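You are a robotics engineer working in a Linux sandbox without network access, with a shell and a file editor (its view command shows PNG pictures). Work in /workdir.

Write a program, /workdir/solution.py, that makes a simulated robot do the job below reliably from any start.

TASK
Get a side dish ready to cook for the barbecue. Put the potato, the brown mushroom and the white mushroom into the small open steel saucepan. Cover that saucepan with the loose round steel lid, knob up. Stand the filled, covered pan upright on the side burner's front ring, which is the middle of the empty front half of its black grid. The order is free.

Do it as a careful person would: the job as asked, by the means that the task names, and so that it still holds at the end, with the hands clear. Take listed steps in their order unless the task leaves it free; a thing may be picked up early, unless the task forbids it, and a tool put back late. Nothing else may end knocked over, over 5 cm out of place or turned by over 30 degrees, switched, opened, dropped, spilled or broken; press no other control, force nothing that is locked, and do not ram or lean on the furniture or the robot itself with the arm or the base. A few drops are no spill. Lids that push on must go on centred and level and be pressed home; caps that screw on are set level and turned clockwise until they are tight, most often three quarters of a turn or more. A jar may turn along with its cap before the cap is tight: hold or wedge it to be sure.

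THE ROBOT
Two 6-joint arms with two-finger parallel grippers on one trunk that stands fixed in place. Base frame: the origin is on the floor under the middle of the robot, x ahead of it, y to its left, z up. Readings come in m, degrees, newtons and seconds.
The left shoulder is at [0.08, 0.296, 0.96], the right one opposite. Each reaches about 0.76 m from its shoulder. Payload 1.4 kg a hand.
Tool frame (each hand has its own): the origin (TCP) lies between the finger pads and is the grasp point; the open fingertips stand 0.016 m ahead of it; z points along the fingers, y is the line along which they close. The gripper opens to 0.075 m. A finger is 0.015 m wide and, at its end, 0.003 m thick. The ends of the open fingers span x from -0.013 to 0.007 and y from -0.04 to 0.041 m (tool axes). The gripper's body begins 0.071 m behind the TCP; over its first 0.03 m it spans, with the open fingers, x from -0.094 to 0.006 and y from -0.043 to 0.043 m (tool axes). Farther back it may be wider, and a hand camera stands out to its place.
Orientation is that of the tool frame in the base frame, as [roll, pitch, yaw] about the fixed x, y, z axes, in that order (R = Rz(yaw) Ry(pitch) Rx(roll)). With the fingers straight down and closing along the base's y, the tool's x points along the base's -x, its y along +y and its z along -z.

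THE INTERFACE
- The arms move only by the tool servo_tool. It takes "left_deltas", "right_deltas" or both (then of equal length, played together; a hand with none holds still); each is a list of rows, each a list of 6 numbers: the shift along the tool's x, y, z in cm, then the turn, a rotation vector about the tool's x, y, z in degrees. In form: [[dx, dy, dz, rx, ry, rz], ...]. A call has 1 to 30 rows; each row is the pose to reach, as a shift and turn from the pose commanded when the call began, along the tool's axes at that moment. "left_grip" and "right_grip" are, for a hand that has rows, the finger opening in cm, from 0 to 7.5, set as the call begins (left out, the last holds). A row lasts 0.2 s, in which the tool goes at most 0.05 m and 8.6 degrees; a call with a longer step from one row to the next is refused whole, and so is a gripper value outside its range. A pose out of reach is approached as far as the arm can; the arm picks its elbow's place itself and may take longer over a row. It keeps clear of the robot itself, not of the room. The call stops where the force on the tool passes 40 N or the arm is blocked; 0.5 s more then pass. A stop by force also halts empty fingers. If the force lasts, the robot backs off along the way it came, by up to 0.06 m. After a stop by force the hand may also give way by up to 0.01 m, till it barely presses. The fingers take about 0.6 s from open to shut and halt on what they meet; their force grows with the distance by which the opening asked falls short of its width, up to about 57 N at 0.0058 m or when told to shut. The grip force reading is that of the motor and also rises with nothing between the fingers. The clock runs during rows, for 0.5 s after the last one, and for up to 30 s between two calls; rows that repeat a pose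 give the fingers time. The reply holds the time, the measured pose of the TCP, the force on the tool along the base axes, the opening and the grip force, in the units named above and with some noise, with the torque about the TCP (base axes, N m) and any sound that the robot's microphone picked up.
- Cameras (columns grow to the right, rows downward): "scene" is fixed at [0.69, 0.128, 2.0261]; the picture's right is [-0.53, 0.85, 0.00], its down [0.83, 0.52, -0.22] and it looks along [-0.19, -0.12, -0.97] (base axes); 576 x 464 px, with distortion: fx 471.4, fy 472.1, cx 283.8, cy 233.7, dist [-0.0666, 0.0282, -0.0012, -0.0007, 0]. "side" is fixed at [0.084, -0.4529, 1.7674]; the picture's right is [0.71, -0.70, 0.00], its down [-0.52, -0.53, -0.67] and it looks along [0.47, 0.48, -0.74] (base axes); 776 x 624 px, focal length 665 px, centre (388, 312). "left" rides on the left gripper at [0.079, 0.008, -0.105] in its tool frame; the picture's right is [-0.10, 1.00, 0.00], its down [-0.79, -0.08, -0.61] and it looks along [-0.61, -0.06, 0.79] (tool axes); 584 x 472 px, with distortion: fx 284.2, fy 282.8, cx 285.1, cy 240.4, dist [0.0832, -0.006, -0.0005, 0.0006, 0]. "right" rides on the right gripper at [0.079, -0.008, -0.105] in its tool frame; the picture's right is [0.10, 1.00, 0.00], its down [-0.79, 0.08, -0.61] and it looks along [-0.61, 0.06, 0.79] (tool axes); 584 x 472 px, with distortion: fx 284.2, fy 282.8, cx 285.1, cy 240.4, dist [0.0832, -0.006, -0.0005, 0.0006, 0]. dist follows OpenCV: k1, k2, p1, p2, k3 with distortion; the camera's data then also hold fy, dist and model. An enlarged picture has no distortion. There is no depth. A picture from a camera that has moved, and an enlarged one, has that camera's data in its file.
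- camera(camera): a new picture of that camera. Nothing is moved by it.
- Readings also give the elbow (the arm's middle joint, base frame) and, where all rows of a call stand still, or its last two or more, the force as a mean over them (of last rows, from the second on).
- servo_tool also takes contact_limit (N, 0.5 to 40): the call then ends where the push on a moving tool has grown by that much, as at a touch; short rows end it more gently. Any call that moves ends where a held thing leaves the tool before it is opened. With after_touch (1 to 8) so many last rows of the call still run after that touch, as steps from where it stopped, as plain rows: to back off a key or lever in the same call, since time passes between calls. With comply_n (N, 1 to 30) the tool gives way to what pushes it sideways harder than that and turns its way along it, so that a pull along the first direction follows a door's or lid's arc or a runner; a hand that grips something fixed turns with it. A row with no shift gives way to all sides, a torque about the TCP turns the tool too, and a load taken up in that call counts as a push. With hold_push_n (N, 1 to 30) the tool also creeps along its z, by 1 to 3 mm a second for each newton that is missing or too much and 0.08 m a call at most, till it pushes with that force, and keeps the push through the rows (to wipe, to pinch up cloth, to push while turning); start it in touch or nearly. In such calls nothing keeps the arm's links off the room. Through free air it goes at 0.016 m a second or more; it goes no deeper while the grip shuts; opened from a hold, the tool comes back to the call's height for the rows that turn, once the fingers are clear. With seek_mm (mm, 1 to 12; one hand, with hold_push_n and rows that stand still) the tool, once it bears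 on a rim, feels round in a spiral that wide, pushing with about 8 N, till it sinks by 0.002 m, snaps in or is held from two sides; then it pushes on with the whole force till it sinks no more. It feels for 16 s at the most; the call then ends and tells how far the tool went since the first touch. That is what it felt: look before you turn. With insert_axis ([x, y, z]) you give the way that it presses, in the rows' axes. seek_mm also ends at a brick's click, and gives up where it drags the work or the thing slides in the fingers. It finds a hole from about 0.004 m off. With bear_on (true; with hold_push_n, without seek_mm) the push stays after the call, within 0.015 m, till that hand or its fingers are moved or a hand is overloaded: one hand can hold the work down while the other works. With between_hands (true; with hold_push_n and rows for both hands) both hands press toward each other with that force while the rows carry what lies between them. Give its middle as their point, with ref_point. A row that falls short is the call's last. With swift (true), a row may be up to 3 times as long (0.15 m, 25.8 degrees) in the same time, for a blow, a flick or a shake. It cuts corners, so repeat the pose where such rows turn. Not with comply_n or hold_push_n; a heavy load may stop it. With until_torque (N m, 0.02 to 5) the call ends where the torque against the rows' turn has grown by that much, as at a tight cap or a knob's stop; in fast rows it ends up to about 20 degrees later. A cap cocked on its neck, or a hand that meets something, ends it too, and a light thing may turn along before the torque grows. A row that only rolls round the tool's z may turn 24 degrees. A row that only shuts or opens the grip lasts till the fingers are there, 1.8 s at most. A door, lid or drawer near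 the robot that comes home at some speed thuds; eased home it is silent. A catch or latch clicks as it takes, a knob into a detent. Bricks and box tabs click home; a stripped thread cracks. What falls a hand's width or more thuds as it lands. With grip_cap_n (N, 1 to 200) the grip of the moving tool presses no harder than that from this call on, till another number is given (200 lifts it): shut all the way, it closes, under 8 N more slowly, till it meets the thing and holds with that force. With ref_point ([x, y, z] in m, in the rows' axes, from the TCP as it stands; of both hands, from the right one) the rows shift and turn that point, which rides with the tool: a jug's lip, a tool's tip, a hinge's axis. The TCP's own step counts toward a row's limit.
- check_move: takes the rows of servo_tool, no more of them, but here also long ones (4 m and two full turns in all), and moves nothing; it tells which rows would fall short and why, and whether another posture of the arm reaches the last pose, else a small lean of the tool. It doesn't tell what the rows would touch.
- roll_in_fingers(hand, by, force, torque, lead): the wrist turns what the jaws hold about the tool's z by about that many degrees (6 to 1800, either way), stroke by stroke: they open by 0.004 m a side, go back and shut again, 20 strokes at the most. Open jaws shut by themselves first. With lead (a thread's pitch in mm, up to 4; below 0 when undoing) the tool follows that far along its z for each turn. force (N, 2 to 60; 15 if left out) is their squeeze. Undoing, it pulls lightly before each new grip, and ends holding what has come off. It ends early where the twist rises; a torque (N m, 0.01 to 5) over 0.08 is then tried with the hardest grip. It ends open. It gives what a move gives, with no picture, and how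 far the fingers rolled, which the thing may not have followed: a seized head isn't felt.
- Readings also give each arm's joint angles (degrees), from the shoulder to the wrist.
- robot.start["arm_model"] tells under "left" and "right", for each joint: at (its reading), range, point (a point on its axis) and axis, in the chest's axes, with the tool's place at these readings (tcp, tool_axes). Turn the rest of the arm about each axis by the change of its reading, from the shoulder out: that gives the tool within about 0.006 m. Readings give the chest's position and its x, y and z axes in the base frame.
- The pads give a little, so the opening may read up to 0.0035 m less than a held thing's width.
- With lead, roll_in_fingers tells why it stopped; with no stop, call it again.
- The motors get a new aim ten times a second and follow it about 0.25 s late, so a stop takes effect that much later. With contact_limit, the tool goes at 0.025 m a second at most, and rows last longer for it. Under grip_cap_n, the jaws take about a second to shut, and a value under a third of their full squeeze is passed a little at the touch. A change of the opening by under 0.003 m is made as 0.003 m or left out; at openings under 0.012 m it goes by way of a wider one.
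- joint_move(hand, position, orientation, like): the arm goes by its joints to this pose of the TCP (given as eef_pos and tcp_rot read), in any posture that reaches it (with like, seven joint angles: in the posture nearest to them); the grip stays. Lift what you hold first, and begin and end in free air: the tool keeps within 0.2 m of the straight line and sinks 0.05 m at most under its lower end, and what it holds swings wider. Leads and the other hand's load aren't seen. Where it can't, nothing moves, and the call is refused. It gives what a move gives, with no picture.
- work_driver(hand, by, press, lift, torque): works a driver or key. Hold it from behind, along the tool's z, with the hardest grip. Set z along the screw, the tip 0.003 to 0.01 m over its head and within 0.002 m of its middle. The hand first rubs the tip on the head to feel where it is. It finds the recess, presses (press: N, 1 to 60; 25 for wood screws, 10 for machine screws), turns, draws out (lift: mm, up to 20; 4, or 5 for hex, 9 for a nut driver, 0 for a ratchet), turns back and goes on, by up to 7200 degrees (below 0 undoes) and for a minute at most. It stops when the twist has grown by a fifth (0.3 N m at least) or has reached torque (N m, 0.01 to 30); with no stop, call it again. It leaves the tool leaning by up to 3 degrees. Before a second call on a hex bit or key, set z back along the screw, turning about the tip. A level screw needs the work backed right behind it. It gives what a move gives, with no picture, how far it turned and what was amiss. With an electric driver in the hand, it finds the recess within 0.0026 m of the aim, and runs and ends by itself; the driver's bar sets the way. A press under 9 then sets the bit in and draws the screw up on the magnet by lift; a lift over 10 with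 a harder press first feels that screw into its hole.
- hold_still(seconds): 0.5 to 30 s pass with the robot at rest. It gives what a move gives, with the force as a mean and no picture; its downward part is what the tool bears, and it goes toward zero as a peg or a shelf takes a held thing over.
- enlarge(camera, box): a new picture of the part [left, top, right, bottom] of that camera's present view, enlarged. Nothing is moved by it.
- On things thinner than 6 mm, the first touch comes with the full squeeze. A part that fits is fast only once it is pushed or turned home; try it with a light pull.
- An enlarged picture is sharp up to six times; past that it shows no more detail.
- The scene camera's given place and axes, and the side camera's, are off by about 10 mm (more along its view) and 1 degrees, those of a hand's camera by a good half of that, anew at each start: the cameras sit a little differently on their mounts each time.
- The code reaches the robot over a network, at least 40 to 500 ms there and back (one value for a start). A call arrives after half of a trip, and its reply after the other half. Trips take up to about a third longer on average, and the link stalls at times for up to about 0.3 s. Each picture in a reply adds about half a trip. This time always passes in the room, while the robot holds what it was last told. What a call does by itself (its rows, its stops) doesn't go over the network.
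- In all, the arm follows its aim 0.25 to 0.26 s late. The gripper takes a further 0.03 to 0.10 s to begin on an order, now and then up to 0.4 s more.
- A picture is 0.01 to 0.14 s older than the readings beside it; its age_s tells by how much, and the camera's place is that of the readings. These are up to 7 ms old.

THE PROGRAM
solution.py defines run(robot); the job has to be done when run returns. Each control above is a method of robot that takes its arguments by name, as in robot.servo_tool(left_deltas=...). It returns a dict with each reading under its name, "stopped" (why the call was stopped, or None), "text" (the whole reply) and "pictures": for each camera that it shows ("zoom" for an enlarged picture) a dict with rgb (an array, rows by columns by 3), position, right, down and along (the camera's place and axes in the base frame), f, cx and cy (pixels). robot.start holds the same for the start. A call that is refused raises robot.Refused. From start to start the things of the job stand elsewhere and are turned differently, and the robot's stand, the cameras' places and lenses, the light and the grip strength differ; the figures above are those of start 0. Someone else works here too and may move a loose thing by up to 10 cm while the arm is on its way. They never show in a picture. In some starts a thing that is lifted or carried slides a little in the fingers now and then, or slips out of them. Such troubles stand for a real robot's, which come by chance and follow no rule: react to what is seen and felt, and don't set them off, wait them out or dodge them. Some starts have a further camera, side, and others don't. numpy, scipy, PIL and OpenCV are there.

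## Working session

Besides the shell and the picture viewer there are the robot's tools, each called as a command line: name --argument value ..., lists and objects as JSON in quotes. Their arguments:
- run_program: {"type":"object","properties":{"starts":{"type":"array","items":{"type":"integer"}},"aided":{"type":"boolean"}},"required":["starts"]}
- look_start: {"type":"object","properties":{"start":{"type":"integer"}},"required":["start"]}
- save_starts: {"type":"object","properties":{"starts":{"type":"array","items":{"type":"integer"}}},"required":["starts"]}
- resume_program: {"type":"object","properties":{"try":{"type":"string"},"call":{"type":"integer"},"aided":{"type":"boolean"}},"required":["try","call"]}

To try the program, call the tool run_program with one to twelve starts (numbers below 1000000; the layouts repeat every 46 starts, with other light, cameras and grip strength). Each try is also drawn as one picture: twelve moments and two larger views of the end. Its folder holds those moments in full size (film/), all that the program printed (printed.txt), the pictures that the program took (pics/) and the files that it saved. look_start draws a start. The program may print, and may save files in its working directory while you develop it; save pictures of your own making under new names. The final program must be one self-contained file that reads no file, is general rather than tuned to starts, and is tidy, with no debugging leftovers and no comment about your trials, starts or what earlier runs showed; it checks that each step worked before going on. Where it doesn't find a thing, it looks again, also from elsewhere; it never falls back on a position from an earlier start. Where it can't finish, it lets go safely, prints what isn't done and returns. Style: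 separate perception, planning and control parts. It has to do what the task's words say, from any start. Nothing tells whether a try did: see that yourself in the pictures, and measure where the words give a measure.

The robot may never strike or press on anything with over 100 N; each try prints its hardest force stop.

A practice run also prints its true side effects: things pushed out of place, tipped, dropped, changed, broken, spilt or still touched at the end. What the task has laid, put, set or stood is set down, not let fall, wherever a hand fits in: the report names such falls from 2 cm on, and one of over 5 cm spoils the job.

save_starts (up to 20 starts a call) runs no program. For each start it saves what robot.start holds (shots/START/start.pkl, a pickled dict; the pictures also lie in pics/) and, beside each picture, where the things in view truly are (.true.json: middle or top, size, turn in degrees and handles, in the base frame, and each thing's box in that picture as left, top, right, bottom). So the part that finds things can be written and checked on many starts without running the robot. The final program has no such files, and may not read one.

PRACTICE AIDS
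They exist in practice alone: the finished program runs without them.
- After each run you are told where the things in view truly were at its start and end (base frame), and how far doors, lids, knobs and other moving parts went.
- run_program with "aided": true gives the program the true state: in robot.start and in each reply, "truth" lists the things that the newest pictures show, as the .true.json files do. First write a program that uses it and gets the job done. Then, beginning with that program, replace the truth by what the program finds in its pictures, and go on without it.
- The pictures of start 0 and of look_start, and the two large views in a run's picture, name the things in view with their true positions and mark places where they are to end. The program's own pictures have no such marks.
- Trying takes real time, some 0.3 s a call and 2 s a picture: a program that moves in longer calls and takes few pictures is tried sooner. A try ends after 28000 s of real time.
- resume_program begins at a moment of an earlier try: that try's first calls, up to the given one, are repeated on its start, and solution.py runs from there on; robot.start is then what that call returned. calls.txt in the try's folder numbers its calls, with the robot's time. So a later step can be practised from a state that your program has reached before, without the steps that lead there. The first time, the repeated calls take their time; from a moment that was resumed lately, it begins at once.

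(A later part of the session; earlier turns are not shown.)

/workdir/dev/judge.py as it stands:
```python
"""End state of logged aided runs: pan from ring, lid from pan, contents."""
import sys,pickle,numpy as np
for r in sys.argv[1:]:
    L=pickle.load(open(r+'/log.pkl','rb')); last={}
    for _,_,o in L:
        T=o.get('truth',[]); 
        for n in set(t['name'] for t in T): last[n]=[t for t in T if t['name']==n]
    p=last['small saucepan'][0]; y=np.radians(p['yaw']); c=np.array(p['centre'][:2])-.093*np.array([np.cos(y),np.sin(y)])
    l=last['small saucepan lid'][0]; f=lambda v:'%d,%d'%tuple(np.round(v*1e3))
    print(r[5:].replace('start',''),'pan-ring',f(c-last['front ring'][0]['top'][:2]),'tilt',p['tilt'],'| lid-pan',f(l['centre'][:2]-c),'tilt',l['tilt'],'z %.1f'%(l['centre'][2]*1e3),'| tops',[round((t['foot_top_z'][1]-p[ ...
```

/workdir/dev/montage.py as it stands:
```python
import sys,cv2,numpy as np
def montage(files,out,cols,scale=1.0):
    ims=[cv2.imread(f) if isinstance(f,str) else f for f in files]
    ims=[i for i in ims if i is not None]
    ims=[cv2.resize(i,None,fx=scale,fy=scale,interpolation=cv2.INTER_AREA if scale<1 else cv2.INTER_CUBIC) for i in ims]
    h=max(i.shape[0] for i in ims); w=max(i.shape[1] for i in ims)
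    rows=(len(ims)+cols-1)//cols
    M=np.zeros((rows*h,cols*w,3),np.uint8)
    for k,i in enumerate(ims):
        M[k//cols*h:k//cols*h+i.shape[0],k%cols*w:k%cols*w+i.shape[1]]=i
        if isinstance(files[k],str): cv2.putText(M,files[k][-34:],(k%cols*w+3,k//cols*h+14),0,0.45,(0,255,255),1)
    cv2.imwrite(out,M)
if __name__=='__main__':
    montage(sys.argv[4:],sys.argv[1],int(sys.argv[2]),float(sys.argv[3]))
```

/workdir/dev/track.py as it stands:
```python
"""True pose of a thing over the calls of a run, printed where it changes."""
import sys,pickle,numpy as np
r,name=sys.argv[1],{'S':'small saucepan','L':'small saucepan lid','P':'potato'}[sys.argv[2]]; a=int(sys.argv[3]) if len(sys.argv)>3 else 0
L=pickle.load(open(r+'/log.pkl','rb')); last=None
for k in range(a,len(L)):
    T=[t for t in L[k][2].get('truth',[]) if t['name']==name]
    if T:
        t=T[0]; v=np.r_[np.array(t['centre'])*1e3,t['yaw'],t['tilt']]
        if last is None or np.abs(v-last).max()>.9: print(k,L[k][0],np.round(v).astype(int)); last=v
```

```bash
cd /workdir && cat src/e_planning.py
```

```text
# ----------------------------------------------------------------------------------------------
# Planning: grasps, placements and ways that the arms can reach and that touch nothing
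# ----------------------------------------------------------------------------------------------

RANDOM = np.random.default_rng(0)


def minimise(cost, low, high, size=90, rounds=45, guess=None):
    """Differential evolution in a box; cost takes a stack of parameter rows."""
    pool = RANDOM.uniform(low, high, (8 * size, len(low)))
    if guess is not None:
        pool = guess + np.linspace(0, 1, len(pool))[:, None] * (pool - guess)
    costs = cost(pool)
    for _ in range(rounds):
        order = np.argsort(costs)[:size]
        pool, costs = pool[order], costs[order]
        leader, first, second = (pool[RANDOM.integers(n, size=size)] for n in (size // 5, size, size))
        trial = pool + RANDOM.uniform(0.3, 0.9, (size, 1)) * (leader - pool + first - second)
        trial = np.clip(np.where(RANDOM.random(pool.shape) < 0.9, trial, pool), low, high)
        trial_costs = cost(trial)
        pool = np.where((trial_costs < costs)[:, None], trial, pool)
        costs = np.minimum(trial_costs, costs)
    return costs.min(), pool[np.argmin(costs)]


def strain(margin, wanted):
    """Nothing where a margin is as large as wanted, 1 where half of it is left, and steep from there."""
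    missing = 2 * np.maximum(1 - margin / wanted, 0)
    return np.where(missing < 2, 0.5 * (missing ** 2 + missing ** 4), 18 * missing - 26)


def arm_strain(hand, poses, opening, obstacles, gaps):
    """The strain of reach and of clearance; gaps are those wanted for the fingers and for the rest of the arm."""
    joints, room = solve_joints(hand, poses)
    fingers = Gripper.finger_points(opening)
    body, body_radii = Gripper.body_balls()
    arm, arm_radii = arm_balls(hand, joints)
    rest = clearance(np.concatenate([carry(poses, body), arm], axis=-2), obstacles, np.r_[body_radii, arm_radii])
    reach = strain(room - 2 * MM, 8 * MM) + np.maximum(1 - room / (25 * MM), 0) ** 2
    return reach + strain(clearance(carry(poses, fingers), obstacles), gaps[0]) + strain(rest, gaps[1])


def sag_strain(hand, poses, load, grips):
    """The robot takes an arm for blocked if it rests too far below its command."""
    joints = solve_joints(hand, poses)[0]
    commands = joints - sag(hand, joints, carry(grips, load.weight_point[None])[..., 0, :], load.weight)
    return strain(0.078 - norm(forward(hand, commands)[..., :3, 3] - poses[..., :3, 3]), 0.035)


def passage_cost(hand, inner, outer, opening, obstacles, gaps, load=None, grip=None):
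    """The cost of the straight passage between a pose at a thing and one away from it, for stacks of both."""
    poses = between(inner, outer, (0, 0.18, 0.38, 0.58, 0.78, 1))
    cost = arm_strain(hand, poses, opening, obstacles, gaps)
    if load is not None:
        wanted = np.array([2, 4, 4, 5, 6, 10])[:, None] * MM
        cost += strain(clearance(carry(raised(poses, 3 * MM) @ grip, load.hull), obstacles), wanted)
    return 0.5 * cost.max(axis=0) + 0.5 * cost[0]


def pitched(hand, poses, angle):
    """The poses turned about their own origins so that the fingers point farther out from the arm's base."""
    ray = poses[..., :3, 3] - ARM_BASE[hand]
    facing = turn("z", np.arctan2(ray[..., 1], ray[..., 0]))
    result = facing @ turn("y", -angle) @ np.swapaxes(facing, -1, -2) @ poses
    result[..., :3, 3] = poses[..., :3, 3]
    return result


def drawn_back(hand, poses, back, up):
    ray = unit((poses[..., :3, 3] - ARM_BASE[hand]) * [1, 1, 0])
    return shift(-back * ray[..., 0], -back * ray[..., 1], up) @ poses


def lifted(hand, pose, back, up):
    """The pose drawn back and raised, with the fingers turned outward as far as the arm's reach asks for."""
    options = pitched(hand, np.array([drawn_back(hand, pose, back, up)] * 13), np.arange(13) * 2 * DEG)
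    return options[np.argmax(np.minimum(solve_joints(hand, options)[1], 6 * MM))]


class Pick:
    """A family of grasps: the hand's turn, the place in the fingers and the side from which it comes."""
    STAND_OFF, GAPS = 0.06, (6 * MM, 12 * MM)
    low = np.array([-130 * DEG, 0, -118 * DEG, -7 * MM, -12 * MM, 0, -50 * DEG, 0])
    high = np.array([130 * DEG, 100 * DEG, 118 * DEG, 0, 8 * MM, 1, 30 * DEG, 25 * DEG])
    steps = np.array([8 * DEG, 4 * DEG, 8 * DEG, MM, MM, 0.1, 5 * DEG, 3 * DEG])

    def __init__(self, world, hand, name):
        self.world, self.hand, self.name = world, hand, name
        self.opening = min(world[name].width + 0.022, Gripper.WIDE)

    def poses(self, rows):
        """The hand's poses at the thing and at the stand-off from which it comes."""
        thing = self.world[self.name]
        yaw, tilt, roll, across, ahead, along, side, pitch = rows.T
        centres = carry(thing.pose, thing.grip_points(along))
        grasps = shift(*centres.T) @ tool_turn(yaw, tilt, roll) @ shift(-across, 0, -ahead)
        stand_offs = grasps @ shift(self.STAND_OFF * np.sin(side), 0, -self.STAND_OFF * np.cos(side))
        return grasps, pitched(self.hand, stand_offs, pitch)

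    def cost(self, rows):
        thing, (grasps, stand_offs) = self.world[self.name], self.poses(rows)
        _, _, _, across, ahead, _, side, pitch = rows.T
        manner = ((across + 4 * MM) / (6 * MM)) ** 2 + ((ahead + 3 * MM) / (12 * MM)) ** 2 + 0.3 * side ** 2 + pitch ** 2
        view = strain(carry(grasps, Gripper.CAMERA[None])[:, 0, 2] - COUNTER - 0.01, 0.025)
        return (manner + view + thing.grip_cost(inverse(thing.pose) @ grasps)
                + passage_cost(self.hand, grasps, stand_offs, self.opening, self.world.standing(), self.GAPS))


class Place:
    """A family of placements. Subclasses give the thing's poses, their cost and the level at which it comes to rest.

    The last two numbers of a row tell how far the entry is drawn back and turned outward.
    """
    base, GAPS, LOOSENING = "side burner", (6 * MM, 14 * MM), 18 * MM

    def __init__(self, world, hand, name):
        self.world, self.hand, self.name = world, hand, name
        self.opening = min(world[name].width + self.LOOSENING, Gripper.WIDE)

    def poses(self, rows, grips=None):
        """The hand's poses at the release and at the entry."""
        goals = self.goals(rows)
        releases = goals @ inverse(self.world.arms[self.hand].grip if grips is None else grips)
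        entries = drawn_back(self.hand, releases, rows[:, -2], self.rise(goals))
        return releases, pitched(self.hand, entries, rows[:, -1])

    def obstacles(self):
        return self.world.standing(self.name)

    def rise(self, goals):
        return 0.04

    def exits(self, releases, entries):
        return releases @ shift(0, 0, -0.06)

    def cost(self, rows, grips=None):
        grips = self.world.arms[self.hand].grip if grips is None else grips
        thing, obstacles = self.world[self.name], self.obstacles()
        releases, entries = self.poses(rows, grips)
        manner = (rows[:, -2] / 0.1) ** 2 + rows[:, -1] ** 2
        leaving = arm_strain(self.hand, self.exits(releases, entries), self.opening, obstacles, self.GAPS)
        return (manner + self.goal_cost(self.goals(rows)) + sag_strain(self.hand, entries, thing, grips) + 0.3 * leaving
                + passage_cost(self.hand, releases, entries, self.opening, obstacles, self.GAPS, thing, grips))


class IntoPan(Place):
    """As deep in the pan as the hand can go."""
    base, words, GAPS, LOOSENING = "saucepan", "in the saucepan", (4 * MM, 8 * MM), 7 * MM
    low = np.array([-0.043, -0.043, 0, -2 * np.pi, -40 * DEG, -40 * DEG, 0, 0])
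    high = np.array([0.043, 0.043, 0.06, 2 * np.pi, 40 * DEG, 40 * DEG, 0.06, 30 * DEG])
    steps = np.array([6 * MM, 6 * MM, 8 * MM, 15 * DEG, 15 * DEG, 15 * DEG, 10 * MM, 4 * DEG])

    def obstacles(self):
        hollow = HollowPan("saucepan", self.world["saucepan"].pose)
        return self.world.standing(self.name, "saucepan") + [hollow] + self.world.contents()

    def floor(self):
        """The pose of the thing when it stands in the middle of the empty pan."""
        return shift(*self.world["saucepan"].position + (Pan.FLOOR + self.world[self.name].rest_height) * UP)

    def goals(self, rows):
        x, y, height, yaw, roll, pitch = rows[:, :6].T
        return self.floor() @ shift(x, y, height) @ turn("z", yaw) @ turn("y", pitch) @ turn("x", roll)

    def rise(self, goals):
        return self.floor()[2, 3] + Pan.HEIGHT + 0.014 - goals[:, 2, 3]

    def exits(self, releases, entries):
        return entries

    def rest_level(self, goals):
        return self.floor()[2, 3]


class PotatoIntoPan(IntoPan):
    """To one side, so that the mushrooms find room beside it."""

    def goal_cost(self, goals):
        middle = inverse(goals) @ self.floor()
        crowding = np.maximum(0.018 - np.abs(middle[:, 1, 3]), 0) / 0.009
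        return ((goals[:, 2, 3] - self.floor()[2, 3]) / 0.010) ** 2 + (lean(goals) / (30 * DEG)) ** 2 + crowding ** 2


class MushroomIntoPan(IntoPan):
    """By the wall, where it comes to lie low and, if it is the first, leaves a low place for the second."""
    BALL, ROUND = 0.023, Pan.BORE - 0.026

    def __init__(self, world, hand, name):
        super().__init__(world, hand, name)
        contents = world.contents()
        spots = world["saucepan"].position + self.ROUND * spokes(72, -np.pi, np.pi)
        heights = np.arange(Pan.FLOOR + self.BALL, 0.13, 0.002)
        columns = spots[:, None, None] + heights[:, None, None] * UP
        rests = np.max(np.where(clearance(columns, contents) < self.BALL, heights, heights[0]), axis=1)
        apart = norm(spots[:, None] - spots) > 2.15 * self.BALL
        highest = np.maximum(rests, np.where(apart, rests, np.inf).min(axis=1)) if len(contents) < 2 else rests
        self.rests = rests + world["saucepan"].position[2]
        self.spot_costs = 3 * strain(Pan.HEIGHT - self.BALL - highest + 0.004, 0.025) + (rests - heights[0]) / 0.02

    def look_up(self, table, goals):
        offsets = goals - self.floor()
        spots = (np.arctan2(offsets[..., 1, 3], offsets[..., 0, 3]) + np.pi) / (2 * np.pi) * len(table) - 0.5
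        return np.interp(spots, np.arange(len(table)), table, period=len(table))

    def rest_level(self, goals):
        return self.look_up(self.rests, goals)

    def goal_cost(self, goals):
        radius, fall = norm((goals - self.floor())[:, :2, 3]), goals[:, 2, 3] - self.rest_level(goals)
        return (self.look_up(self.spot_costs, goals) + ((radius - self.ROUND) / 0.007) ** 2 + (fall / 0.009) ** 2
                + (lean(goals) / (50 * DEG)) ** 2)


class OnSpot(Place):
    """Level on a spot, and turned as little as the arm allows."""
    EASY_TURN = 120 * DEG
    low, high = np.array([-2 * np.pi, 0, 0]), np.array([2 * np.pi, 0.03, 0])
    steps = np.array([10 * DEG, 10 * MM, DEG])

    def goals(self, rows):
        return shift(*self.spot()) @ turn("z", rows[:, 0])

    def rest_level(self, goals):
        return self.spot()[2]

    def goal_cost(self, goals):
        return (wrap(heading(goals) - heading(self.world[self.name].pose)) / self.EASY_TURN) ** 2


class OnPan(OnSpot):
    base, words = "saucepan", "on the saucepan"
    high = np.array([2 * np.pi, 0.04, 8 * DEG])

    def spot(self):
        return self.world["saucepan"].position + Pan.HEIGHT * UP


class OnRing(OnSpot):
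    words, LOOSENING, EASY_TURN = "on the front ring", 32 * MM, 35 * DEG

    def spot(self):
        return self.world["side burner"].ring


class OnCounter(Place):
    """On a free part of the counter where the hand can take the thing again with ease."""
    low, high = np.array([0.35, -0.7, -2 * np.pi, 0, 0]), np.array([0.9, 0.4, 2 * np.pi, 0.04, 10 * DEG])
    steps = np.array([5 * MM, 5 * MM, 10 * DEG, 10 * MM, 3 * DEG])

    def goals(self, rows):
        return shift(rows[:, 0], rows[:, 1], self.rest_level(None)) @ turn("z", rows[:, 2])

    def rest_level(self, goals):
        return COUNTER + self.world[self.name].rest_height

    def goal_cost(self, goals):
        thing, spots = self.world[self.name], goals[:, :3, 3]
        rays = (spots - ARM_BASE[self.hand]) * [1, 1, 0]
        askew = np.sum(unit(rays) * goals[:, :3, 1], axis=1) * isinstance(thing, Potato)
        return (((norm(rays) - 0.54) / 0.06) ** 2 + (askew / 0.4) ** 2 + (norm(spots - thing.position) / 0.25) ** 2
                + strain(self.world.room_for(thing, goals), 0.035))


class ForOtherHand(OnCounter):
    """On a free part of the counter from which the other hand can take the thing."""

    def goal_cost(self, goals):
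        thing, spots = self.world[self.name], goals[:, :3, 3]
        farther = np.max([norm(spots - base) for base in ARM_BASE.values()], axis=0)
        return (np.maximum(farther - 0.56, 0) / 0.08) ** 2 + strain(self.world.room_for(thing, goals), 0.025)


class Transfer:
    """A family of grasps, each together with the placement that follows it."""

    def __init__(self, world, hand, name, place_kind):
        self.pick, self.place = pick, place = Pick(world, hand, name), place_kind(world, hand, name)
        self.world, self.hand, self.name, self.opening = world, hand, name, pick.opening
        self.low, self.high = np.r_[pick.low, place.low], np.r_[pick.high, place.high]
        self.steps = np.r_[pick.steps, place.steps]

    def split(self, rows):
        return np.split(rows, [len(Pick.low)], axis=-1)

    def poses(self, rows):
        return self.pick.poses(self.split(rows)[0])

    def cost(self, rows):
        pick_rows, place_rows = self.split(rows)
        grips = inverse(self.pick.poses(pick_rows)[0]) @ self.world[self.name].pose
        return self.pick.cost(pick_rows) + self.place.cost(place_rows, grips)


class Slide:
    """A family of ways to draw a far lid nearer: the fingertips nip the near edge of its knob from above and below."""
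    name, opening, SQUEEZE, GAPS = "lid", 0.025, 10.0, (6 * MM, 12 * MM)
    KNOB_PLACE, WANTED_RADIUS = np.array([2, 0, 19]) * MM, 0.63
    low, high = np.array([-130, 60, -100, -45]) * DEG, np.array([130, 82, 100, 45]) * DEG
    steps = np.array([8, 4, 5, 5]) * DEG

    def __init__(self, world, hand):
        self.world, self.hand = world, hand

    def poses(self, rows):
        knob = self.world["lid"].position + (Lid.KNOB_HEIGHT - 2 * MM) * UP
        nips = shift(*knob) @ tool_turn(*rows[:, :3].T) @ shift(*-self.KNOB_PLACE)
        return nips, nips @ shift(0, 0, -0.05)

    def pulls(self, rows):
        ray = (self.world["lid"].position - ARM_BASE[self.hand]) * [1, 1, 0]
        length = max(norm(ray) - self.WANTED_RADIUS, 0.03)
        return shift(*(turn("z", rows[:, 3])[:, :3, :3] @ unit(ray) * -length).T)

    def cost(self, rows):
        (nips, stand_offs), pulls = self.poses(rows), self.pulls(rows)
        lid, others = self.world["lid"], self.world.standing("lid")
        manner = ((np.abs(rows[:, 2]) - 90 * DEG) / (5 * DEG)) ** 2 + ((rows[:, 1] - 75 * DEG) / (10 * DEG)) ** 2
        return (manner + (rows[:, 3] / (30 * DEG)) ** 2 + strain(self.world.room_for(lid, pulls @ lid.pose), 0.03)
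                + passage_cost(self.hand, nips, stand_offs, self.opening, others, self.GAPS)
                + passage_cost(self.hand, pulls @ nips, pulls @ stand_offs, self.opening, others, self.GAPS))


def plan(family):
    """The cost and the row of the best member of a family."""
    return minimise(family.cost, family.low, family.high, rounds=7 * len(family.low))


def replan(family, row):
    """The cost and the row of the best member of a family near a given one, by what is known now."""
    low, high = np.maximum(family.low, row - family.steps), np.minimum(family.high, row + family.steps)
    return minimise(lambda rows: family.cost(rows) + 0.1 * np.sum(((rows - row) / family.steps) ** 2, axis=1),
                    low, high, size=30, rounds=20, guess=row)


def plan_way(hand, start, end, opening, obstacles, load=None, grip=None):
    """Poses from start to end: a straight line in the joints, bowed so as to keep clear of things."""
    first, last = solve_joints(hand, np.array([start, end]))[0]

    def ways(rows, count):
        part = np.linspace(0, 1, count)[:, None, None]
        bows = np.sin(np.pi * part) * rows[:, :6] + 0.5 * np.sin(2 * np.pi * part) * rows[:, 6:]
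        return first + part * (last - first) + bows

    def cost(rows):
        joints = ways(rows, 26)[1:-1]
        poses = forward(hand, joints)
        total = arm_strain(hand, poses, opening, obstacles, (20 * MM, 24 * MM))
        total += strain(joints[..., 2] - JOINT_LOW[2], 10 * DEG)
        if load is not None:
            total += strain(clearance(carry(poses @ grip, load.hull), obstacles), 18 * MM)
            total += load.stays_level * (lean(poses @ grip) / (6 * DEG)) ** 2
        return total.max(axis=0) + total.mean(axis=0) + np.sum(rows ** 2, axis=1)

    best = np.zeros(12)
    least = cost(best[None])[0]
    if least > 0.2:
        reach = np.tile([15, 25, 30, 30, 20, 25], 2) * DEG
        least, best = minimise(cost, -reach, reach, size=40, rounds=35, guess=best)
    return least, forward(hand, ways(best[None], 40)[:, 0])
```

```bash
cd /workdir && cat dev/wrap.py | head -120; python3 dev/judge.py runs/076_start160; grep -v -E "replan|way |fingers|cand" runs/076_start160/dbg.txt | awk '{print substr($0,1,200)}' | sed -n '1,400p' | grep -n -i -E "saucepan|Trouble" | tail -60
```

```text
"""Logging wrapper for development runs: details go to dbg.txt, fit overlays to look_NNN.jpg."""
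import sys,pickle,traceback,time; sys.path.insert(0,'/workdir/dev')
import sol
from util import *
DBG=[None]
def dbg(*a):
    if DBG[0] is None: DBG[0]=open('dbg.txt','w')
    print(len(SPY[0].log)-1,*a,file=DBG[0],flush=True)
def say(*a): dbg(*a); print(len(SPY[0].log)-1,*a)
class Spy:
    def __init__(s,robot): s.r=robot; s.start=robot.start; s.Refused=robot.Refused; s.log=[('start',{},robot.start)]; s.truth={}; s.last=dict(robot.start); s.keep(robot.start)
    def keep(s,o):
        if o.get('truth'): s.truth=o['truth']
    def __getattr__(s,name):
        def call(**k):
            o=getattr(s.r,name)(**k); s.log.append((name,k,o)); s.last.update(o); s.keep(o)
            if o.get('stopped'): say('STOP',o['stopped'][:110])
            if name=='servo_tool' and 'out of reach' in o['text']: say('REACH',o['text'][o['text'].find('out of reach')-20:][:150])
            for key in o:
                if 'sound' in key or 'heard' in key: say('SOUND',key,o[key])
            return o
        return call
OVER=[True]; SPY=[None]; LAST=[None]; STATES={}
_search=sol.OutlineFit.search
def search(self,*a,**k):
    r=_search(self,*a,**k); LAST[0]=(self,r,overlay(self,r) if OVER[0] else None); return r
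sol.OutlineFit.search=search
def overlay(f,r):
    im=(255*(f.picture.rgb[...,::-1]/255.)**.8).astype(np.uint8).copy(); im[f.picture.hidden>0]=(im[f.picture.hidden>0]*.7+[50,0,0]).astype(np.uint8)
    im=dots(f.picture,f.linearise(f.mean)[0],col=(0,0,255),im=im)
    return dots(f.picture,f.linearise(r.parameters)[0],im=im)
def patch(cls,name):
    def deco(f):
        old=getattr(cls,name); setattr(cls,name,lambda *a,**k:f(old,*a,**k))
    return deco
SH={'side burner':'G','saucepan':'S','lid':'L','potato':'P','brown mushroom':'B','white mushroom':'W'}
ints=lambda v:','.join('%d'%x for x in np.round(v))
COUNT={}
@patch(sol.World,'match')
def _(old,self,picture,camera,names,*a,**k):
    ref=lambda:self.arms[camera].pose if camera!='scene' else self.eye(camera)
    before={n:inverse(ref())@self[n].pose for n in names}; R=ref()[:3,:3]
    out=old(self,picture,camera,names,*a,**k); f,r,im=LAST[0]; n=len(SPY[0].log)-1; COUNT[n]=COUNT.get(n,-1)+1
    if im is not None: cv2.imwrite('look_%03d%s.jpg'%(n,' abcdefghijklmnop'[COUNT[n]].strip()),im if camera=='scene' else im[::-1,::-1])
    dbg('  look',camera[0],' '.join('%s%d/%d(%s)'%(SH[m],s*100,c,ints(R@((inverse(ref())@self[m].pose)[:3,3]-before[m][:3,3])/MM)) for m,s,c in zip(names,r.support,r.seen) if c>5),'WEAK '+''.join(SH[n] for n in out if not out[n]) if not all(out.values()) else '')
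    return out
@patch(sol.World,'take')
def _(old,self,*a,**k):
    p=old(self,*a,**k); STATES[len(SPY[0].log)-1]=freeze(self); return p
def freeze(W):
    return dict(things={n:t.pose for n,t in W.things.items()},tumbled=[n for n,t in W.things.items() if isinstance(t,TumbledMushroom)],riders=dict(W.riders),cov=W.belief.covariance.copy(),scene=W.scene.pose,mounts=dict(W.mounts),last=dict(W.last_joints),
                arms={h:{k:v for k,v in vars(a).items() if k!='robot'} for h,a in W.arms.items()})
BASE=make_things(); BALLS={n:t.tumbled() for n,t in BASE.items()}
def thaw(W,S):
    for n,p in S['things'].items():
        if n in S.get('tumbled',[]): W.things[n]=BALLS[n].at(p)
        else: W.things[n]=BASE[n].at(p)
    W.riders=dict(S['riders']); W.things['saucepan'].lid=W.things['lid'].at(W.riders['lid']) if 'lid' in W.riders else None
    W.belief.covariance=S['cov'].copy(); W.scene.pose=S['scene']; W.mounts=dict(S['mounts']); W.last_joints=dict(S['last'])
    for h,a in W.arms.items(): vars(a).update(S['arms'][h])
def truth_line(W):
    T=SPY[0].truth; out=[]
    if not T: return ''
    pan=[t for t in T if t['name']=='small saucepan']
    if not pan: return ''
    y=pan[0]['yaw']*DEG; c=np.array(pan[0]['centre'])-.093*np.array([np.cos(y),np.sin(y),0]); c[2]=pan[0]['foot_top_z'][0]
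    for t in T:
        if t['name'] in('potato','mushroom','small saucepan lid'): out.append('%s %s top%d t%d'%({'potato':'P','mushroom':'M'}.get(t['name'],'L'),ints((t['centre']-c)/MM),round((t['foot_top_z'][1]-c[2])/MM),t['tilt']))
        if t['name']=='front ring': out.append('ring %s'%ints((t['top']-c)/MM))
    return 'pan %s y%d | '%(ints(c/MM),pan[0]['yaw'])+' | '.join(out)
@patch(sol.Job,'survey')
def _(old,self):
    old(self); W=self.world; pan=W['saucepan']
    dbg('SURVEY est  pan %s y%d | '%(ints(pan.position/MM),heading(pan.pose)/DEG)+' | '.join('%s %s'%(SH[n],ints((W[n].position-pan.position)/MM)) for n in W.things if n not in('saucepan','side burner') and n not in W.unknown()),'| ring',ints((W['side burner'].ring-pan.position)/MM))
    dbg('SURVEY true',truth_line(W))
@patch(sol.Worker,'recover')
def _(old,self):
    dbg('RECOVER'); old(self)
@patch(sol,'fit_place')
def _(old,pic,thing,*a,**k):
    out=old(pic,thing,*a,**k); dbg('   cand',SH[thing.name],'%.2f'%out[0],ints(out[1].position/MM),'y%d'%(heading(out[1].pose)/DEG)); return out
@patch(sol.Job,'best_transfer')
def _(old,self,*a):
    cost,row,t=out=old(self,*a); say('PLAN',t.pick.hand[0],SH[t.pick.name],type(t.place).__name__,'%.0f'%cost); dbg('  row',ints(row[:3]/DEG),ints(row[3:5]/MM),row[5:].round(3)); return out
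@patch(sol.Worker,'slide')
def _(old,self,f,row): say('SLIDE',ints(row/DEG),'%.1f'%f.cost(row[None])[0]); old(self,f,row)
@patch(sol.Worker,'let_go')
def _(old,self,level):
    t=self.world[self.arm.load]; dbg('LETGO',SH[t.name],'fall %.0f'%((t.position[2]-level)/MM)); old(self,level)
sol.print=lambda *a:say(*a)
@patch(sol,'replan')
def _(old,f,row):
    out=old(f,row); dbg('  replan %.1f'%out[0]); return out
@patch(sol,'plan_way')
def _(old,*a,**k):
    out=old(*a,**k); dbg('  way %.1f'%out[0]); return out
@patch(sol.Arm,'set_fingers')
def _(old,self,*a,**k):
    old(self,*a,**k); dbg('  fingers',a,'->',self.opening)
@patch(sol.Arm,'settle')
def _(old,self,pose,*a,**k):
    e0=change_between(self.pose,pose); old(self,pose,*a,**k); dbg('  settle',ints(e0/U6),'->',ints(change_between(self.pose,pose)/U6))
def guarded(robot,body):
    SPY[0]=spy=Spy(robot); t0=time.process_time()
    try: body(spy)
    except Exception: traceback.print_exc(file=sys.stdout)
    finally:
        print('cpu',round(time.process_time()-t0),'clock',spy.last['clock'],'calls',len(spy.log)); pickle.dump(spy.log,open('log.pkl','wb')); pickle.dump(STATES,open('states.pkl','wb'))
def snap(spy,name,cam,point,half=.16):
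    pic=Picture.from_reply(spy.start['pictures'][cam]); u=pic.project(np.array([point]))[0]; h=half*pic.focal[0]/norm(point-pic.pose[:3,3])
    box=[int(max(0,u[0]-h)),int(max(0,u[1]-h)),int(min(pic.size[0],u[0]+h)),int(min(pic.size[1],u[1]+h))]
    cv2.imwrite('snap_%03d_%s.jpg'%(len(spy.log),name),spy.enlarge(camera=cam,box=box)['pictures']['zoom']['rgb'][...,::-1])
def resumed(robot,run,call):
    """A job in the state that an earlier run had at its last look up to that call."""
    L=pickle.load(open('/workdir/runs/%s/log.pkl'%run,'rb')); ST=pickle.load(open('/workdir/runs/%s/states.pkl'%run,'rb'))
    robot.start=L[0][2]; job=Job(robot); thaw(job.world,ST[max(k for k in ST if k<=call)])
    for w in job.workers.values(): w.awake=w.at_rest=True
    for a in job.world.arms.values():
        a.note(robot.hold_still(seconds=.5))
    return job
076_160 pan-ring 15,-10 tilt 0 | lid-pan -4,-1 tilt 0 z 1054.0 | tops [62, 64, 59]
248:311 Trouble: the right arm was stopped.
340:429 Done: the filled and covered saucepan stands on the front ring.
```

```bash
cd /workdir && grep -v -E "replan|way |fingers|cand" runs/076_start160/dbg.txt | awk '$1>=225 && $1<=430' | cut -c1-210 | head -150
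```

```text
227   look r L87/78(4,-1,-2) 
228   look s L90/86(0,0,-1) 
230   settle 2,2,-1,0,-1,0 -> 0,0,-1,0,0,0
231   look r L89/56(0,0,2) 
232   look s L88/74(0,0,0) 
235   settle 0,0,-4,0,1,-1 -> -1,0,-1,0,0,0
236   look r L84/54(0,0,1) 
237   settle 0,0,0,0,0,0 -> 0,0,0,0,0,0
238   look r L82/52(0,0,0) 
238   settle 0,0,0,0,0,0 -> 0,0,0,0,0,0
246   look s G89/129(0,0,0) S78/99(1,-1,0) L83/85(6,5,0) 
247   look s G77/113(0,0,0) S64/93(-1,1,0) 
247 SURVEY est  pan 568,329,948 y-168 | L 122,-536,-28 | P 4,17,29 | B 40,-15,50 | W -3,-32,52 | ring -11,12,0
247 SURVEY true pan 578,323,948 y-170 | M 34,-16,24 top64 t46 | M -12,-24,24 top59 t48 | P -1,28,31 top62 t8 | L 113,-539,-9 top11 t0 | ring -15,10,0
247 PLAN r L ForOtherHand 10
247   row 1,52,0 -3,1 [ 0.28 -0.02  0.    0.6   0.   -5.7   0.    0.01]
247 SLIDE 1,75,-90,-1 7.3
250   look r L85/77(0,-2,-3) 
251   look s L92/85(1,0,-1) 
254   settle -2,2,-8,-1,0,0 -> 0,0,1,0,0,0
255   look r L83/57(-1,-2,1) 
256   look s L94/73(0,0,0) 
258   settle 4,0,3,1,0,0 -> 1,-1,1,0,0,0
259   look r L85/54(0,-2,0) 
260   settle 1,-1,1,0,0,0 -> 1,-1,1,0,0,0
261   look r L85/51(0,0,0) 
262   settle 1,-1,1,0,0,0 -> 0,-1,1,0,0,0
269   look s G90/130(0,0,0) S77/98(1,-1,0) L83/86(7,-2,0) 
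270   look s G77/113(0,0,0) S62/93(-1,1,0) 
270 SURVEY est  pan 568,329,948 y-168 | L 100,-543,-29 | P 6,16,29 | B 41,-16,50 | W -2,-33,52 | ring -11,12,0
270 SURVEY true pan 578,323,948 y-170 | M 34,-16,24 top64 t46 | M -12,-24,24 top59 t48 | P -1,28,31 top62 t8 | L 91,-546,-9 top11 t0 | ring -15,10,0
270 PLAN r L ForOtherHand 10
270   row 4,52,1 -3,1 [ 0.14  0.01  0.02  0.6   0.   -6.22  0.    0.02]
270 SLIDE 13,75,-90,-25 9.1
273   look r L87/77(0,4,-2) 
274   look s L94/86(0,0,0) 
276   settle -1,2,-6,0,0,0 -> 1,0,-1,0,0,0
277   look r L88/58(-1,0,0) 
278   look s L93/75(0,0,0) 
280   settle 2,1,1,0,0,0 -> 0,0,1,0,0,0
281   look r L92/53(0,0,1) 
282   settle 1,0,0,0,0,0 -> 1,0,0,0,0,0
283   look r L86/51(0,0,0) 
283   settle 1,0,1,0,0,0 -> 1,0,1,0,0,0
291   look s G89/129(0,0,0) S78/98(1,-1,0) L83/85(6,-3,0) 
292   look s G77/114(0,0,0) S63/93(-1,1,0) 
292 SURVEY est  pan 568,329,948 y-168 | L 78,-537,-29 | P 7,15,29 | B 42,-17,50 | W -1,-34,52 | ring -11,12,-1
292 SURVEY true pan 578,323,948 y-170 | M 34,-16,24 top64 t46 | M -12,-24,24 top59 t48 | P -1,28,31 top62 t8 | L 68,-539,-9 top11 t0 | ring -15,10,0
292 PLAN r L ForOtherHand 10
292   row 8,52,1 -3,1 [ 0.86 -0.03  0.02  0.6   0.    6.17  0.    0.01]
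295   look r L89/77(2,1,-1) 
296   look s L95/85(0,0,0) 
298   settle 3,2,-2,0,0,0 -> 1,0,0,0,0,0
299   look r L87/68(-1,1,1) 
300   look s L98/56(0,0,0) 
303   settle -1,0,-2,0,0,0 -> 0,0,1,0,0,0
304   look r L76/62(0,-1,0) 
306   settle 3,0,2,0,0,0 -> 0,0,1,0,0,0
307   look r L77/54(1,0,0) 
307   settle 1,-1,1,0,0,0 -> 1,-1,1,0,0,0
309   look r L75/40(1,0,0) 
310 STOP stopped in row 9 (right hand): the held thing left the tool; the commanded pose is now the measured one
311 Trouble: the right arm was stopped.
311 RECOVER
312 LETGO L fall 67
316   look s G90/130(0,0,0) S79/98(0,0,0) L1/86(0,0,0) WEAK L
316   look s G90/130(0,0,0) S79/98(1,-1,0) 
316   look s L82/85(-8,-46,0) 
317   look s G77/114(0,0,0) S63/93(-1,1,0) 
317 SURVEY est  pan 567,330,948 y-168 | L 77,-509,-27 | P 8,14,29 | B 43,-18,50 | W 0,-35,52 | ring -11,12,-1
317 SURVEY true pan 578,323,948 y-170 | M 34,-16,24 top64 t46 | M -12,-24,24 top59 t48 | P -1,28,31 top62 t8 | L 67,-513,-9 top11 t0 | ring -15,10,0
317 PLAN r L ForOtherHand 10
317   row -16,53,1 -3,1 [ 0.37 -0.01  0.01  0.6   0.   -6.04  0.    0.01]
320   look r L90/78(1,-2,-1) 
321   look s L95/76(0,-1,-1) 
323   settle 3,1,-3,0,0,0 -> 0,1,2,0,0,0
324   look r L88/69(-1,0,0) 
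325   look s L99/39(0,0,0) 
326   settle 1,-2,0,0,0,0 -> 1,-2,0,0,0,0
327   look r L72/61(0,-2,0) 
328   settle 1,-1,1,0,0,0 -> 1,-1,1,0,0,0
329   look r L74/53(0,-1,-1) 
331   settle 1,-2,0,0,0,0 -> -1,0,-1,0,0,0
333   look r L76/41(1,0,1) 
335   look r S85/24(-1,1,10) L71/38(-1,-1,0) 
336   look s G77/112(0,0,0) S61/97(0,0,0) 
339   settle -2,1,7,0,-1,1 -> 0,-1,-1,0,0,0
340   look r S82/26(1,-1,1) L69/37(0,0,0) 
341   look s G77/112(0,0,0) S62/97(0,0,0) 
345   settle 1,0,-4,0,0,0 -> 0,0,-4,0,0,0
346   look r S83/27(2,1,0) L69/37(0,0,0) 
347   look s G77/112(0,0,0) S63/97(0,0,0) 
349   settle 0,0,-11,-1,1,0 -> 0,1,-2,0,1,0
350   look r S72/27(0,0,0) L61/38(1,0,0) 
351   look s G77/112(0,0,0) S63/97(0,0,0) 
353   settle 2,2,4,1,0,0 -> 0,0,1,0,0,0
354   look r S72/27(-1,0,0) L69/40(0,1,0) 
355   look s G77/112(0,0,0) S62/97(0,0,0) 
355   settle -1,0,1,0,1,0 -> -1,0,1,0,1,0
355 LETGO L fall -1
360   look s G89/130(0,0,0) S77/98(1,-1,0) L72/85(2,-2,0) 
361   look s G78/114(0,0,0) S62/93(-1,1,0) 
361 SURVEY est  pan 567,331,948 y-168 | L 32,-329,-28 | P 10,13,29 | B 45,-20,50 | W 1,-36,52 | ring -11,12,-1
361 SURVEY true pan 578,323,948 y-170 | M 34,-16,24 top64 t46 | M -12,-24,24 top59 t48 | P -1,28,31 top62 t8 | L 25,-330,-9 top11 t0 | ring -15,10,0
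361 PLAN l L OnPan 9
361   row -26,53,0 -3,1 [ 0.92 -0.01  0.02 -5.52  0.    0.06]
361 SLIDE -17,75,90,-33 9.2
364   look l L87/43(12,-1,12) 
365   look s G76/11(0,0,0) L88/69(0,0,0) 
369   settle -4,1,-8,1,0,0 -> 1,0,2,0,0,0
370   look l L73/56(1,-1,1) 
371   look s G77/11(0,0,0) L92/76(0,0,0) 
374   settle 3,0,2,0,0,0 -> 0,0,1,0,0,0
375   look l L70/55(1,1,1) 
376   settle 0,1,-2,0,0,0 -> 0,1,-2,0,0,0
377   look l L74/51(0,-1,1) 
377   settle 0,-1,-1,0,0,0 -> 0,-1,-1,0,0,0
385   look s G89/130(0,0,0) S79/98(1,-1,0) L77/85(2,-10,0) 
386   look s G78/114(0,0,0) S63/93(-1,1,0) 
386 SURVEY est  pan 567,330,948 y-168 | L 20,-312,-28 | P 11,12,29 | B 46,-21,50 | W 3,-37,52 | ring -11,12,-1
386 SURVEY true pan 578,323,948 y-170 | M 34,-16,24 top64 t46 | M -12,-24,24 top59 t48 | P -1,28,31 top62 t8 | L 13,-313,-9 top11 t0 | ring -15,10,0
386 PLAN l L OnPan 9
386   row -22,52,0 -3,1 [ 0.72 -0.03  0.03 -5.53  0.    0.04]
389   look l L80/77(-1,-1,-7) 
390   look s G61/12(0,0,0) L85/75(0,0,0) 
392   settle 1,-3,-3,0,0,0 -> 1,0,0,0,0,0
393   look l L85/71(0,-2,3) 
394   look s G69/15(0,0,0) L91/54(0,0,0) 
398   settle 3,0,2,0,0,0 -> 0,1,0,0,0,0
399   look l L86/65(1,1,1) 
400   settle 1,1,0,0,0,0 -> 1,1,0,0,0,0
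401   look l L70/55(1,-1,2) 
402   settle 2,0,2,0,0,0 -> 0,0,0,0,0,0
404   look l L77/39(-1,0,0) 
406   look l S89/17(-3,-4,0) L72/39(-1,1,0) 
407   look s G74/74(0,0,0) S78/51(0,0,0) L59/39(-1,0,0) 
409   settle -1,-1,5,0,-1,0 -> -1,0,2,0,0,0
410   look l S84/16(-1,-1,0) L63/37(0,0,0) 
411   look s G75/76(0,0,0) S77/49(0,0,0) L68/38(-1,1,0) 
412   settle 0,-1,-1,0,0,0 -> 0,-1,-1,0,0,0
413   look l S76/20(-2,-1,-2) L69/39(0,1,0) 
414   look s G76/78(0,0,0) S78/50(0,0,0) L79/38(-2,2,0) 
415   settle 0,-2,1,-1,0,0 -> 0,-2,1,-1,0,0
416   look l L70/38(1,-1,0) 
417   look s G77/76(0,0,0) S57/42(0,0,0) L91/39(-1,1,0) 
421   settle 2,0,-5,0,1,0 -> 0,0,0,0,0,0
422   look l L73/38(0,0,0) 
423   look s G77/73(0,0,0) S66/23(0,0,0) L96/39(-1,0,0) 
423   settle 0,0,0,0,0,0 -> 0,0,0,0,0,0
423 LETGO L fall -0
```

```bash
cd /workdir && grep -v -E "replan|way |fingers|cand" runs/076_start160/dbg.txt | awk '$1<225' | cut -c1-210 | grep -v settle | tail -70; ls runs/076_start160 | head -5; python3 dev/montage.py /tmp/m.png 2 1 runs/076_start160/look_246.jpg runs/076_start160/look_247.jpg
```

```text
121   look l B52/25(0,0,0) 
123   look l S79/40(0,0,1) B82/13(0,0,0) 
125   look l S65/12(0,0,0) 
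127   look l S71/7(0,1,0) 
127 LETGO B fall 6
133   look s G93/160(0,0,0) S79/104(1,1,0) L80/86(0,0,0) W91/48(0,0,0) 
134   look s G72/8(0,0,0) S77/99(-1,-1,0) W96/48(0,0,0) 
134 SURVEY est  pan 565,-27,921 y-167 | L 213,-177,-1 | P -1,16,29 | B 35,-15,50 | W 36,130,25 | ring -1,365,27
134 SURVEY true pan 568,-28,920 y-167 | M 28,-28,24 top63 t44 | M 34,128,22 top44 t0 | P -8,18,30 top57 t0 | L 212,-179,19 top39 t0 | ring -5,361,28
134 PLAN l W MushroomIntoPan 17
134   row -25,43,-4 0,8 [ 0.61  0.28  0.1  -0.01 -0.03  0.04  6.28 -0.25  0.    0.02  0.04]
137   look l S88/68(-1,1,-5) W70/48(-1,0,-4) 
138   look s G83/37(0,0,0) S80/69(0,0,0) W95/48(0,0,0) 
143   look l S84/21(0,-2,0) W70/48(0,-2,0) 
144   look s G82/45(0,0,0) S76/69(0,0,0) W94/27(0,0,0) 
146   look l S77/16(0,-1,0) W82/48(1,-1,-1) 
148   look l S94/11(0,0,0) W81/48(0,-1,0) 
159   look l S90/16(1,1,0) W81/24(1,0,0) 
161   look l S77/67(-3,-1,3) W76/24(0,0,0) 
162   look s G72/8(0,0,0) S84/61(0,-1,0) 
166   look l S75/70(0,0,1) W80/26(0,0,0) 
168   look l S81/56(0,0,0) W90/16(0,0,0) 
172   look l S67/62(1,-1,1) W98/8(0,0,0) 
175   look l S63/33(0,0,-1) 
178 LETGO W fall 15
184   look s G93/160(0,0,0) S75/104(1,0,0) L80/86(0,0,0) 
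185   look s G73/8(0,0,0) S76/99(-1,-1,0) 
185 SURVEY est  pan 564,-28,921 y-167 | L 214,-175,-1 | P 1,17,29 | B 37,-14,50 | W -6,-31,52 | ring 0,366,27
185 SURVEY true pan 567,-30,920 y-167 | M 29,-26,24 top63 t44 | M -12,-38,35 top63 t13 | P -8,20,30 top57 t0 | L 213,-177,19 top39 t0 | ring -4,363,28
185 PLAN l S OnRing 9
185   row -50,76,-114 -4,-4 [0.07 0.02 0.01 3.38 0.01 0.  ]
188   look l S77/101(1,-2,-1) 
189   look s G68/8(0,0,0) S72/99(0,0,0) 
192   look l S75/81(2,-1,2) 
193   look s G79/8(0,0,0) S72/99(0,0,0) 
196   look l S69/63(1,0,1) 
198   look l S67/52(0,-1,1) 
200   look l S73/45(0,1,1) 
202   look l S48/46(0,0,0) WEAK S
202   look l S47/44(0,0,0) WEAK S
202   look l S48/46(-1,1,-1) 
203   look s G79/86(0,0,0) S36/79(0,0,0) WEAK S
203   look s G74/89(0,0,0) 
203   look s S42/86(0,0,0) WEAK S
203   look s S14/71(0,0,0) WEAK S
206   look l S45/43(0,0,0) WEAK S
206   look l S38/66(0,0,0) WEAK S
206   look l S45/43(-2,0,-2) 
207   look s G78/85(0,0,0) S34/79(0,0,0) WEAK S
207   look s G73/88(0,0,0) 
207   look s S35/80(0,0,0) WEAK S
207   look s S34/79(0,0,0) WEAK S
210   look l S55/37(0,9,3) 
211   look s G78/88(0,0,0) S43/86(0,0,0) WEAK S
211   look s G73/89(0,0,0) 
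211   look s S40/85(0,0,0) WEAK S
211   look s S43/86(14,5,8) 
215   look l S69/27(-1,6,1) 
216   look s G77/91(0,0,0) S44/78(0,0,0) WEAK S
216   look s G77/91(0,0,0) 
216   look s S51/83(0,0,0) WEAK S
216   look s S44/77(2,-6,1) 
218 LETGO S fall 15
223   look s G89/131(0,0,0) S76/98(8,-8,0) L80/86(0,0,0) 
224   look s G77/114(0,0,0) S64/94(-2,0,0) 
224 SURVEY est  pan 568,329,948 y-168 | L 211,-526,-28 | P 3,17,29 | B 38,-14,50 | W -4,-31,52 | ring -11,12,0
224 SURVEY true pan 578,323,948 y-170 | M 34,-16,24 top64 t46 | M -12,-24,24 top59 t48 | P -1,28,31 top62 t8 | L 202,-530,-9 top11 t0 | ring -15,10,0
224 PLAN r L ForOtherHand 55
224   row -4,65,42 0,6 [ 0.35 -0.46  0.    0.6   0.03 -5.37  0.01  0.12]
224 SLIDE 26,75,-90,1 7.3
calls.txt
dbg.txt
film
film.png
log.pkl
```

View /tmp/m.png

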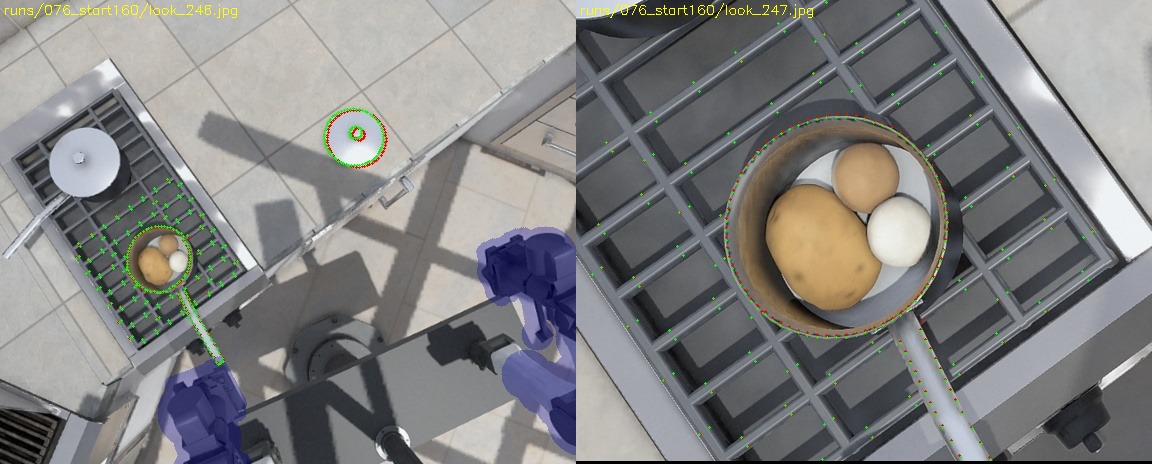

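```bash
cd /workdir && python3 dev/track.py runs/076_start160 S 198 | head -14; python3 dev/montage.py /tmp/m.png 3 1 runs/076_start160/look_200.jpg runs/076_start160/look_202b.jpg runs/076_start160/look_206b.jpg runs/076_start160/look_203b.jpg runs/076_start160/look_211c.jpg runs/076_start160/look_216c.jpg; grep -n "creep\|unrest" src/*.py
```

```text
198 camera [ 476  -51  986 -167    0]
201 servo_tool [ 497  316 1046 -156   13]
205 servo_tool [ 499  317 1047 -156   13]
208 servo_tool [ 501  318 1034 -156   14]
209 servo_tool [ 500  317 1029 -157   14]
212 servo_tool [ 490  313 1027 -160   16]
213 servo_tool [ 491  313 1028 -160   16]
214 servo_tool [ 490  313 1028 -160   16]
217 servo_tool [ 486  307 1014 -170    0]
src/b_shapes.py:90:    unrest, creep, roughness = spread(4, 1, 1, 3), spread(1, 1, 1.5, 1.5), 1.0 * MM
src/b_shapes.py:136:    unrest, creep = spread(8, 4, 10, 12), Thing.creep * [1, 0.25, 1, 1, 1, 1]
src/b_shapes.py:243:    unrest, creep = spread(4, 0.4, 0.1, 3), Thing.creep * [1, 1, 1, 1, 2, 1]
src/d_world.py:189:        strayed = np.minimum(spread(10, 3, 3, 10), 3 * self[name].unrest)
src/d_world.py:190:        self.belief.loosen(name, strayed if self.is_standing(name) else 5 * self[name].creep)
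src/d_world.py:205:                self.belief.loosen(arm.load, self[arm.load].creep)
src/d_world.py:307:            self.put(thing, thing.unrest)
src/g_job.py:136:        world.belief.reset(name, 2.5 * thing.creep)
src/g_job.py:152:        self.world.belief.loosen(thing.name, 1.5 * thing.creep)
src/g_job.py:188:        world.put(thing.resting(*thing.position[:2], heading(thing.pose), level - thing.rest_height), thing.unrest)
```

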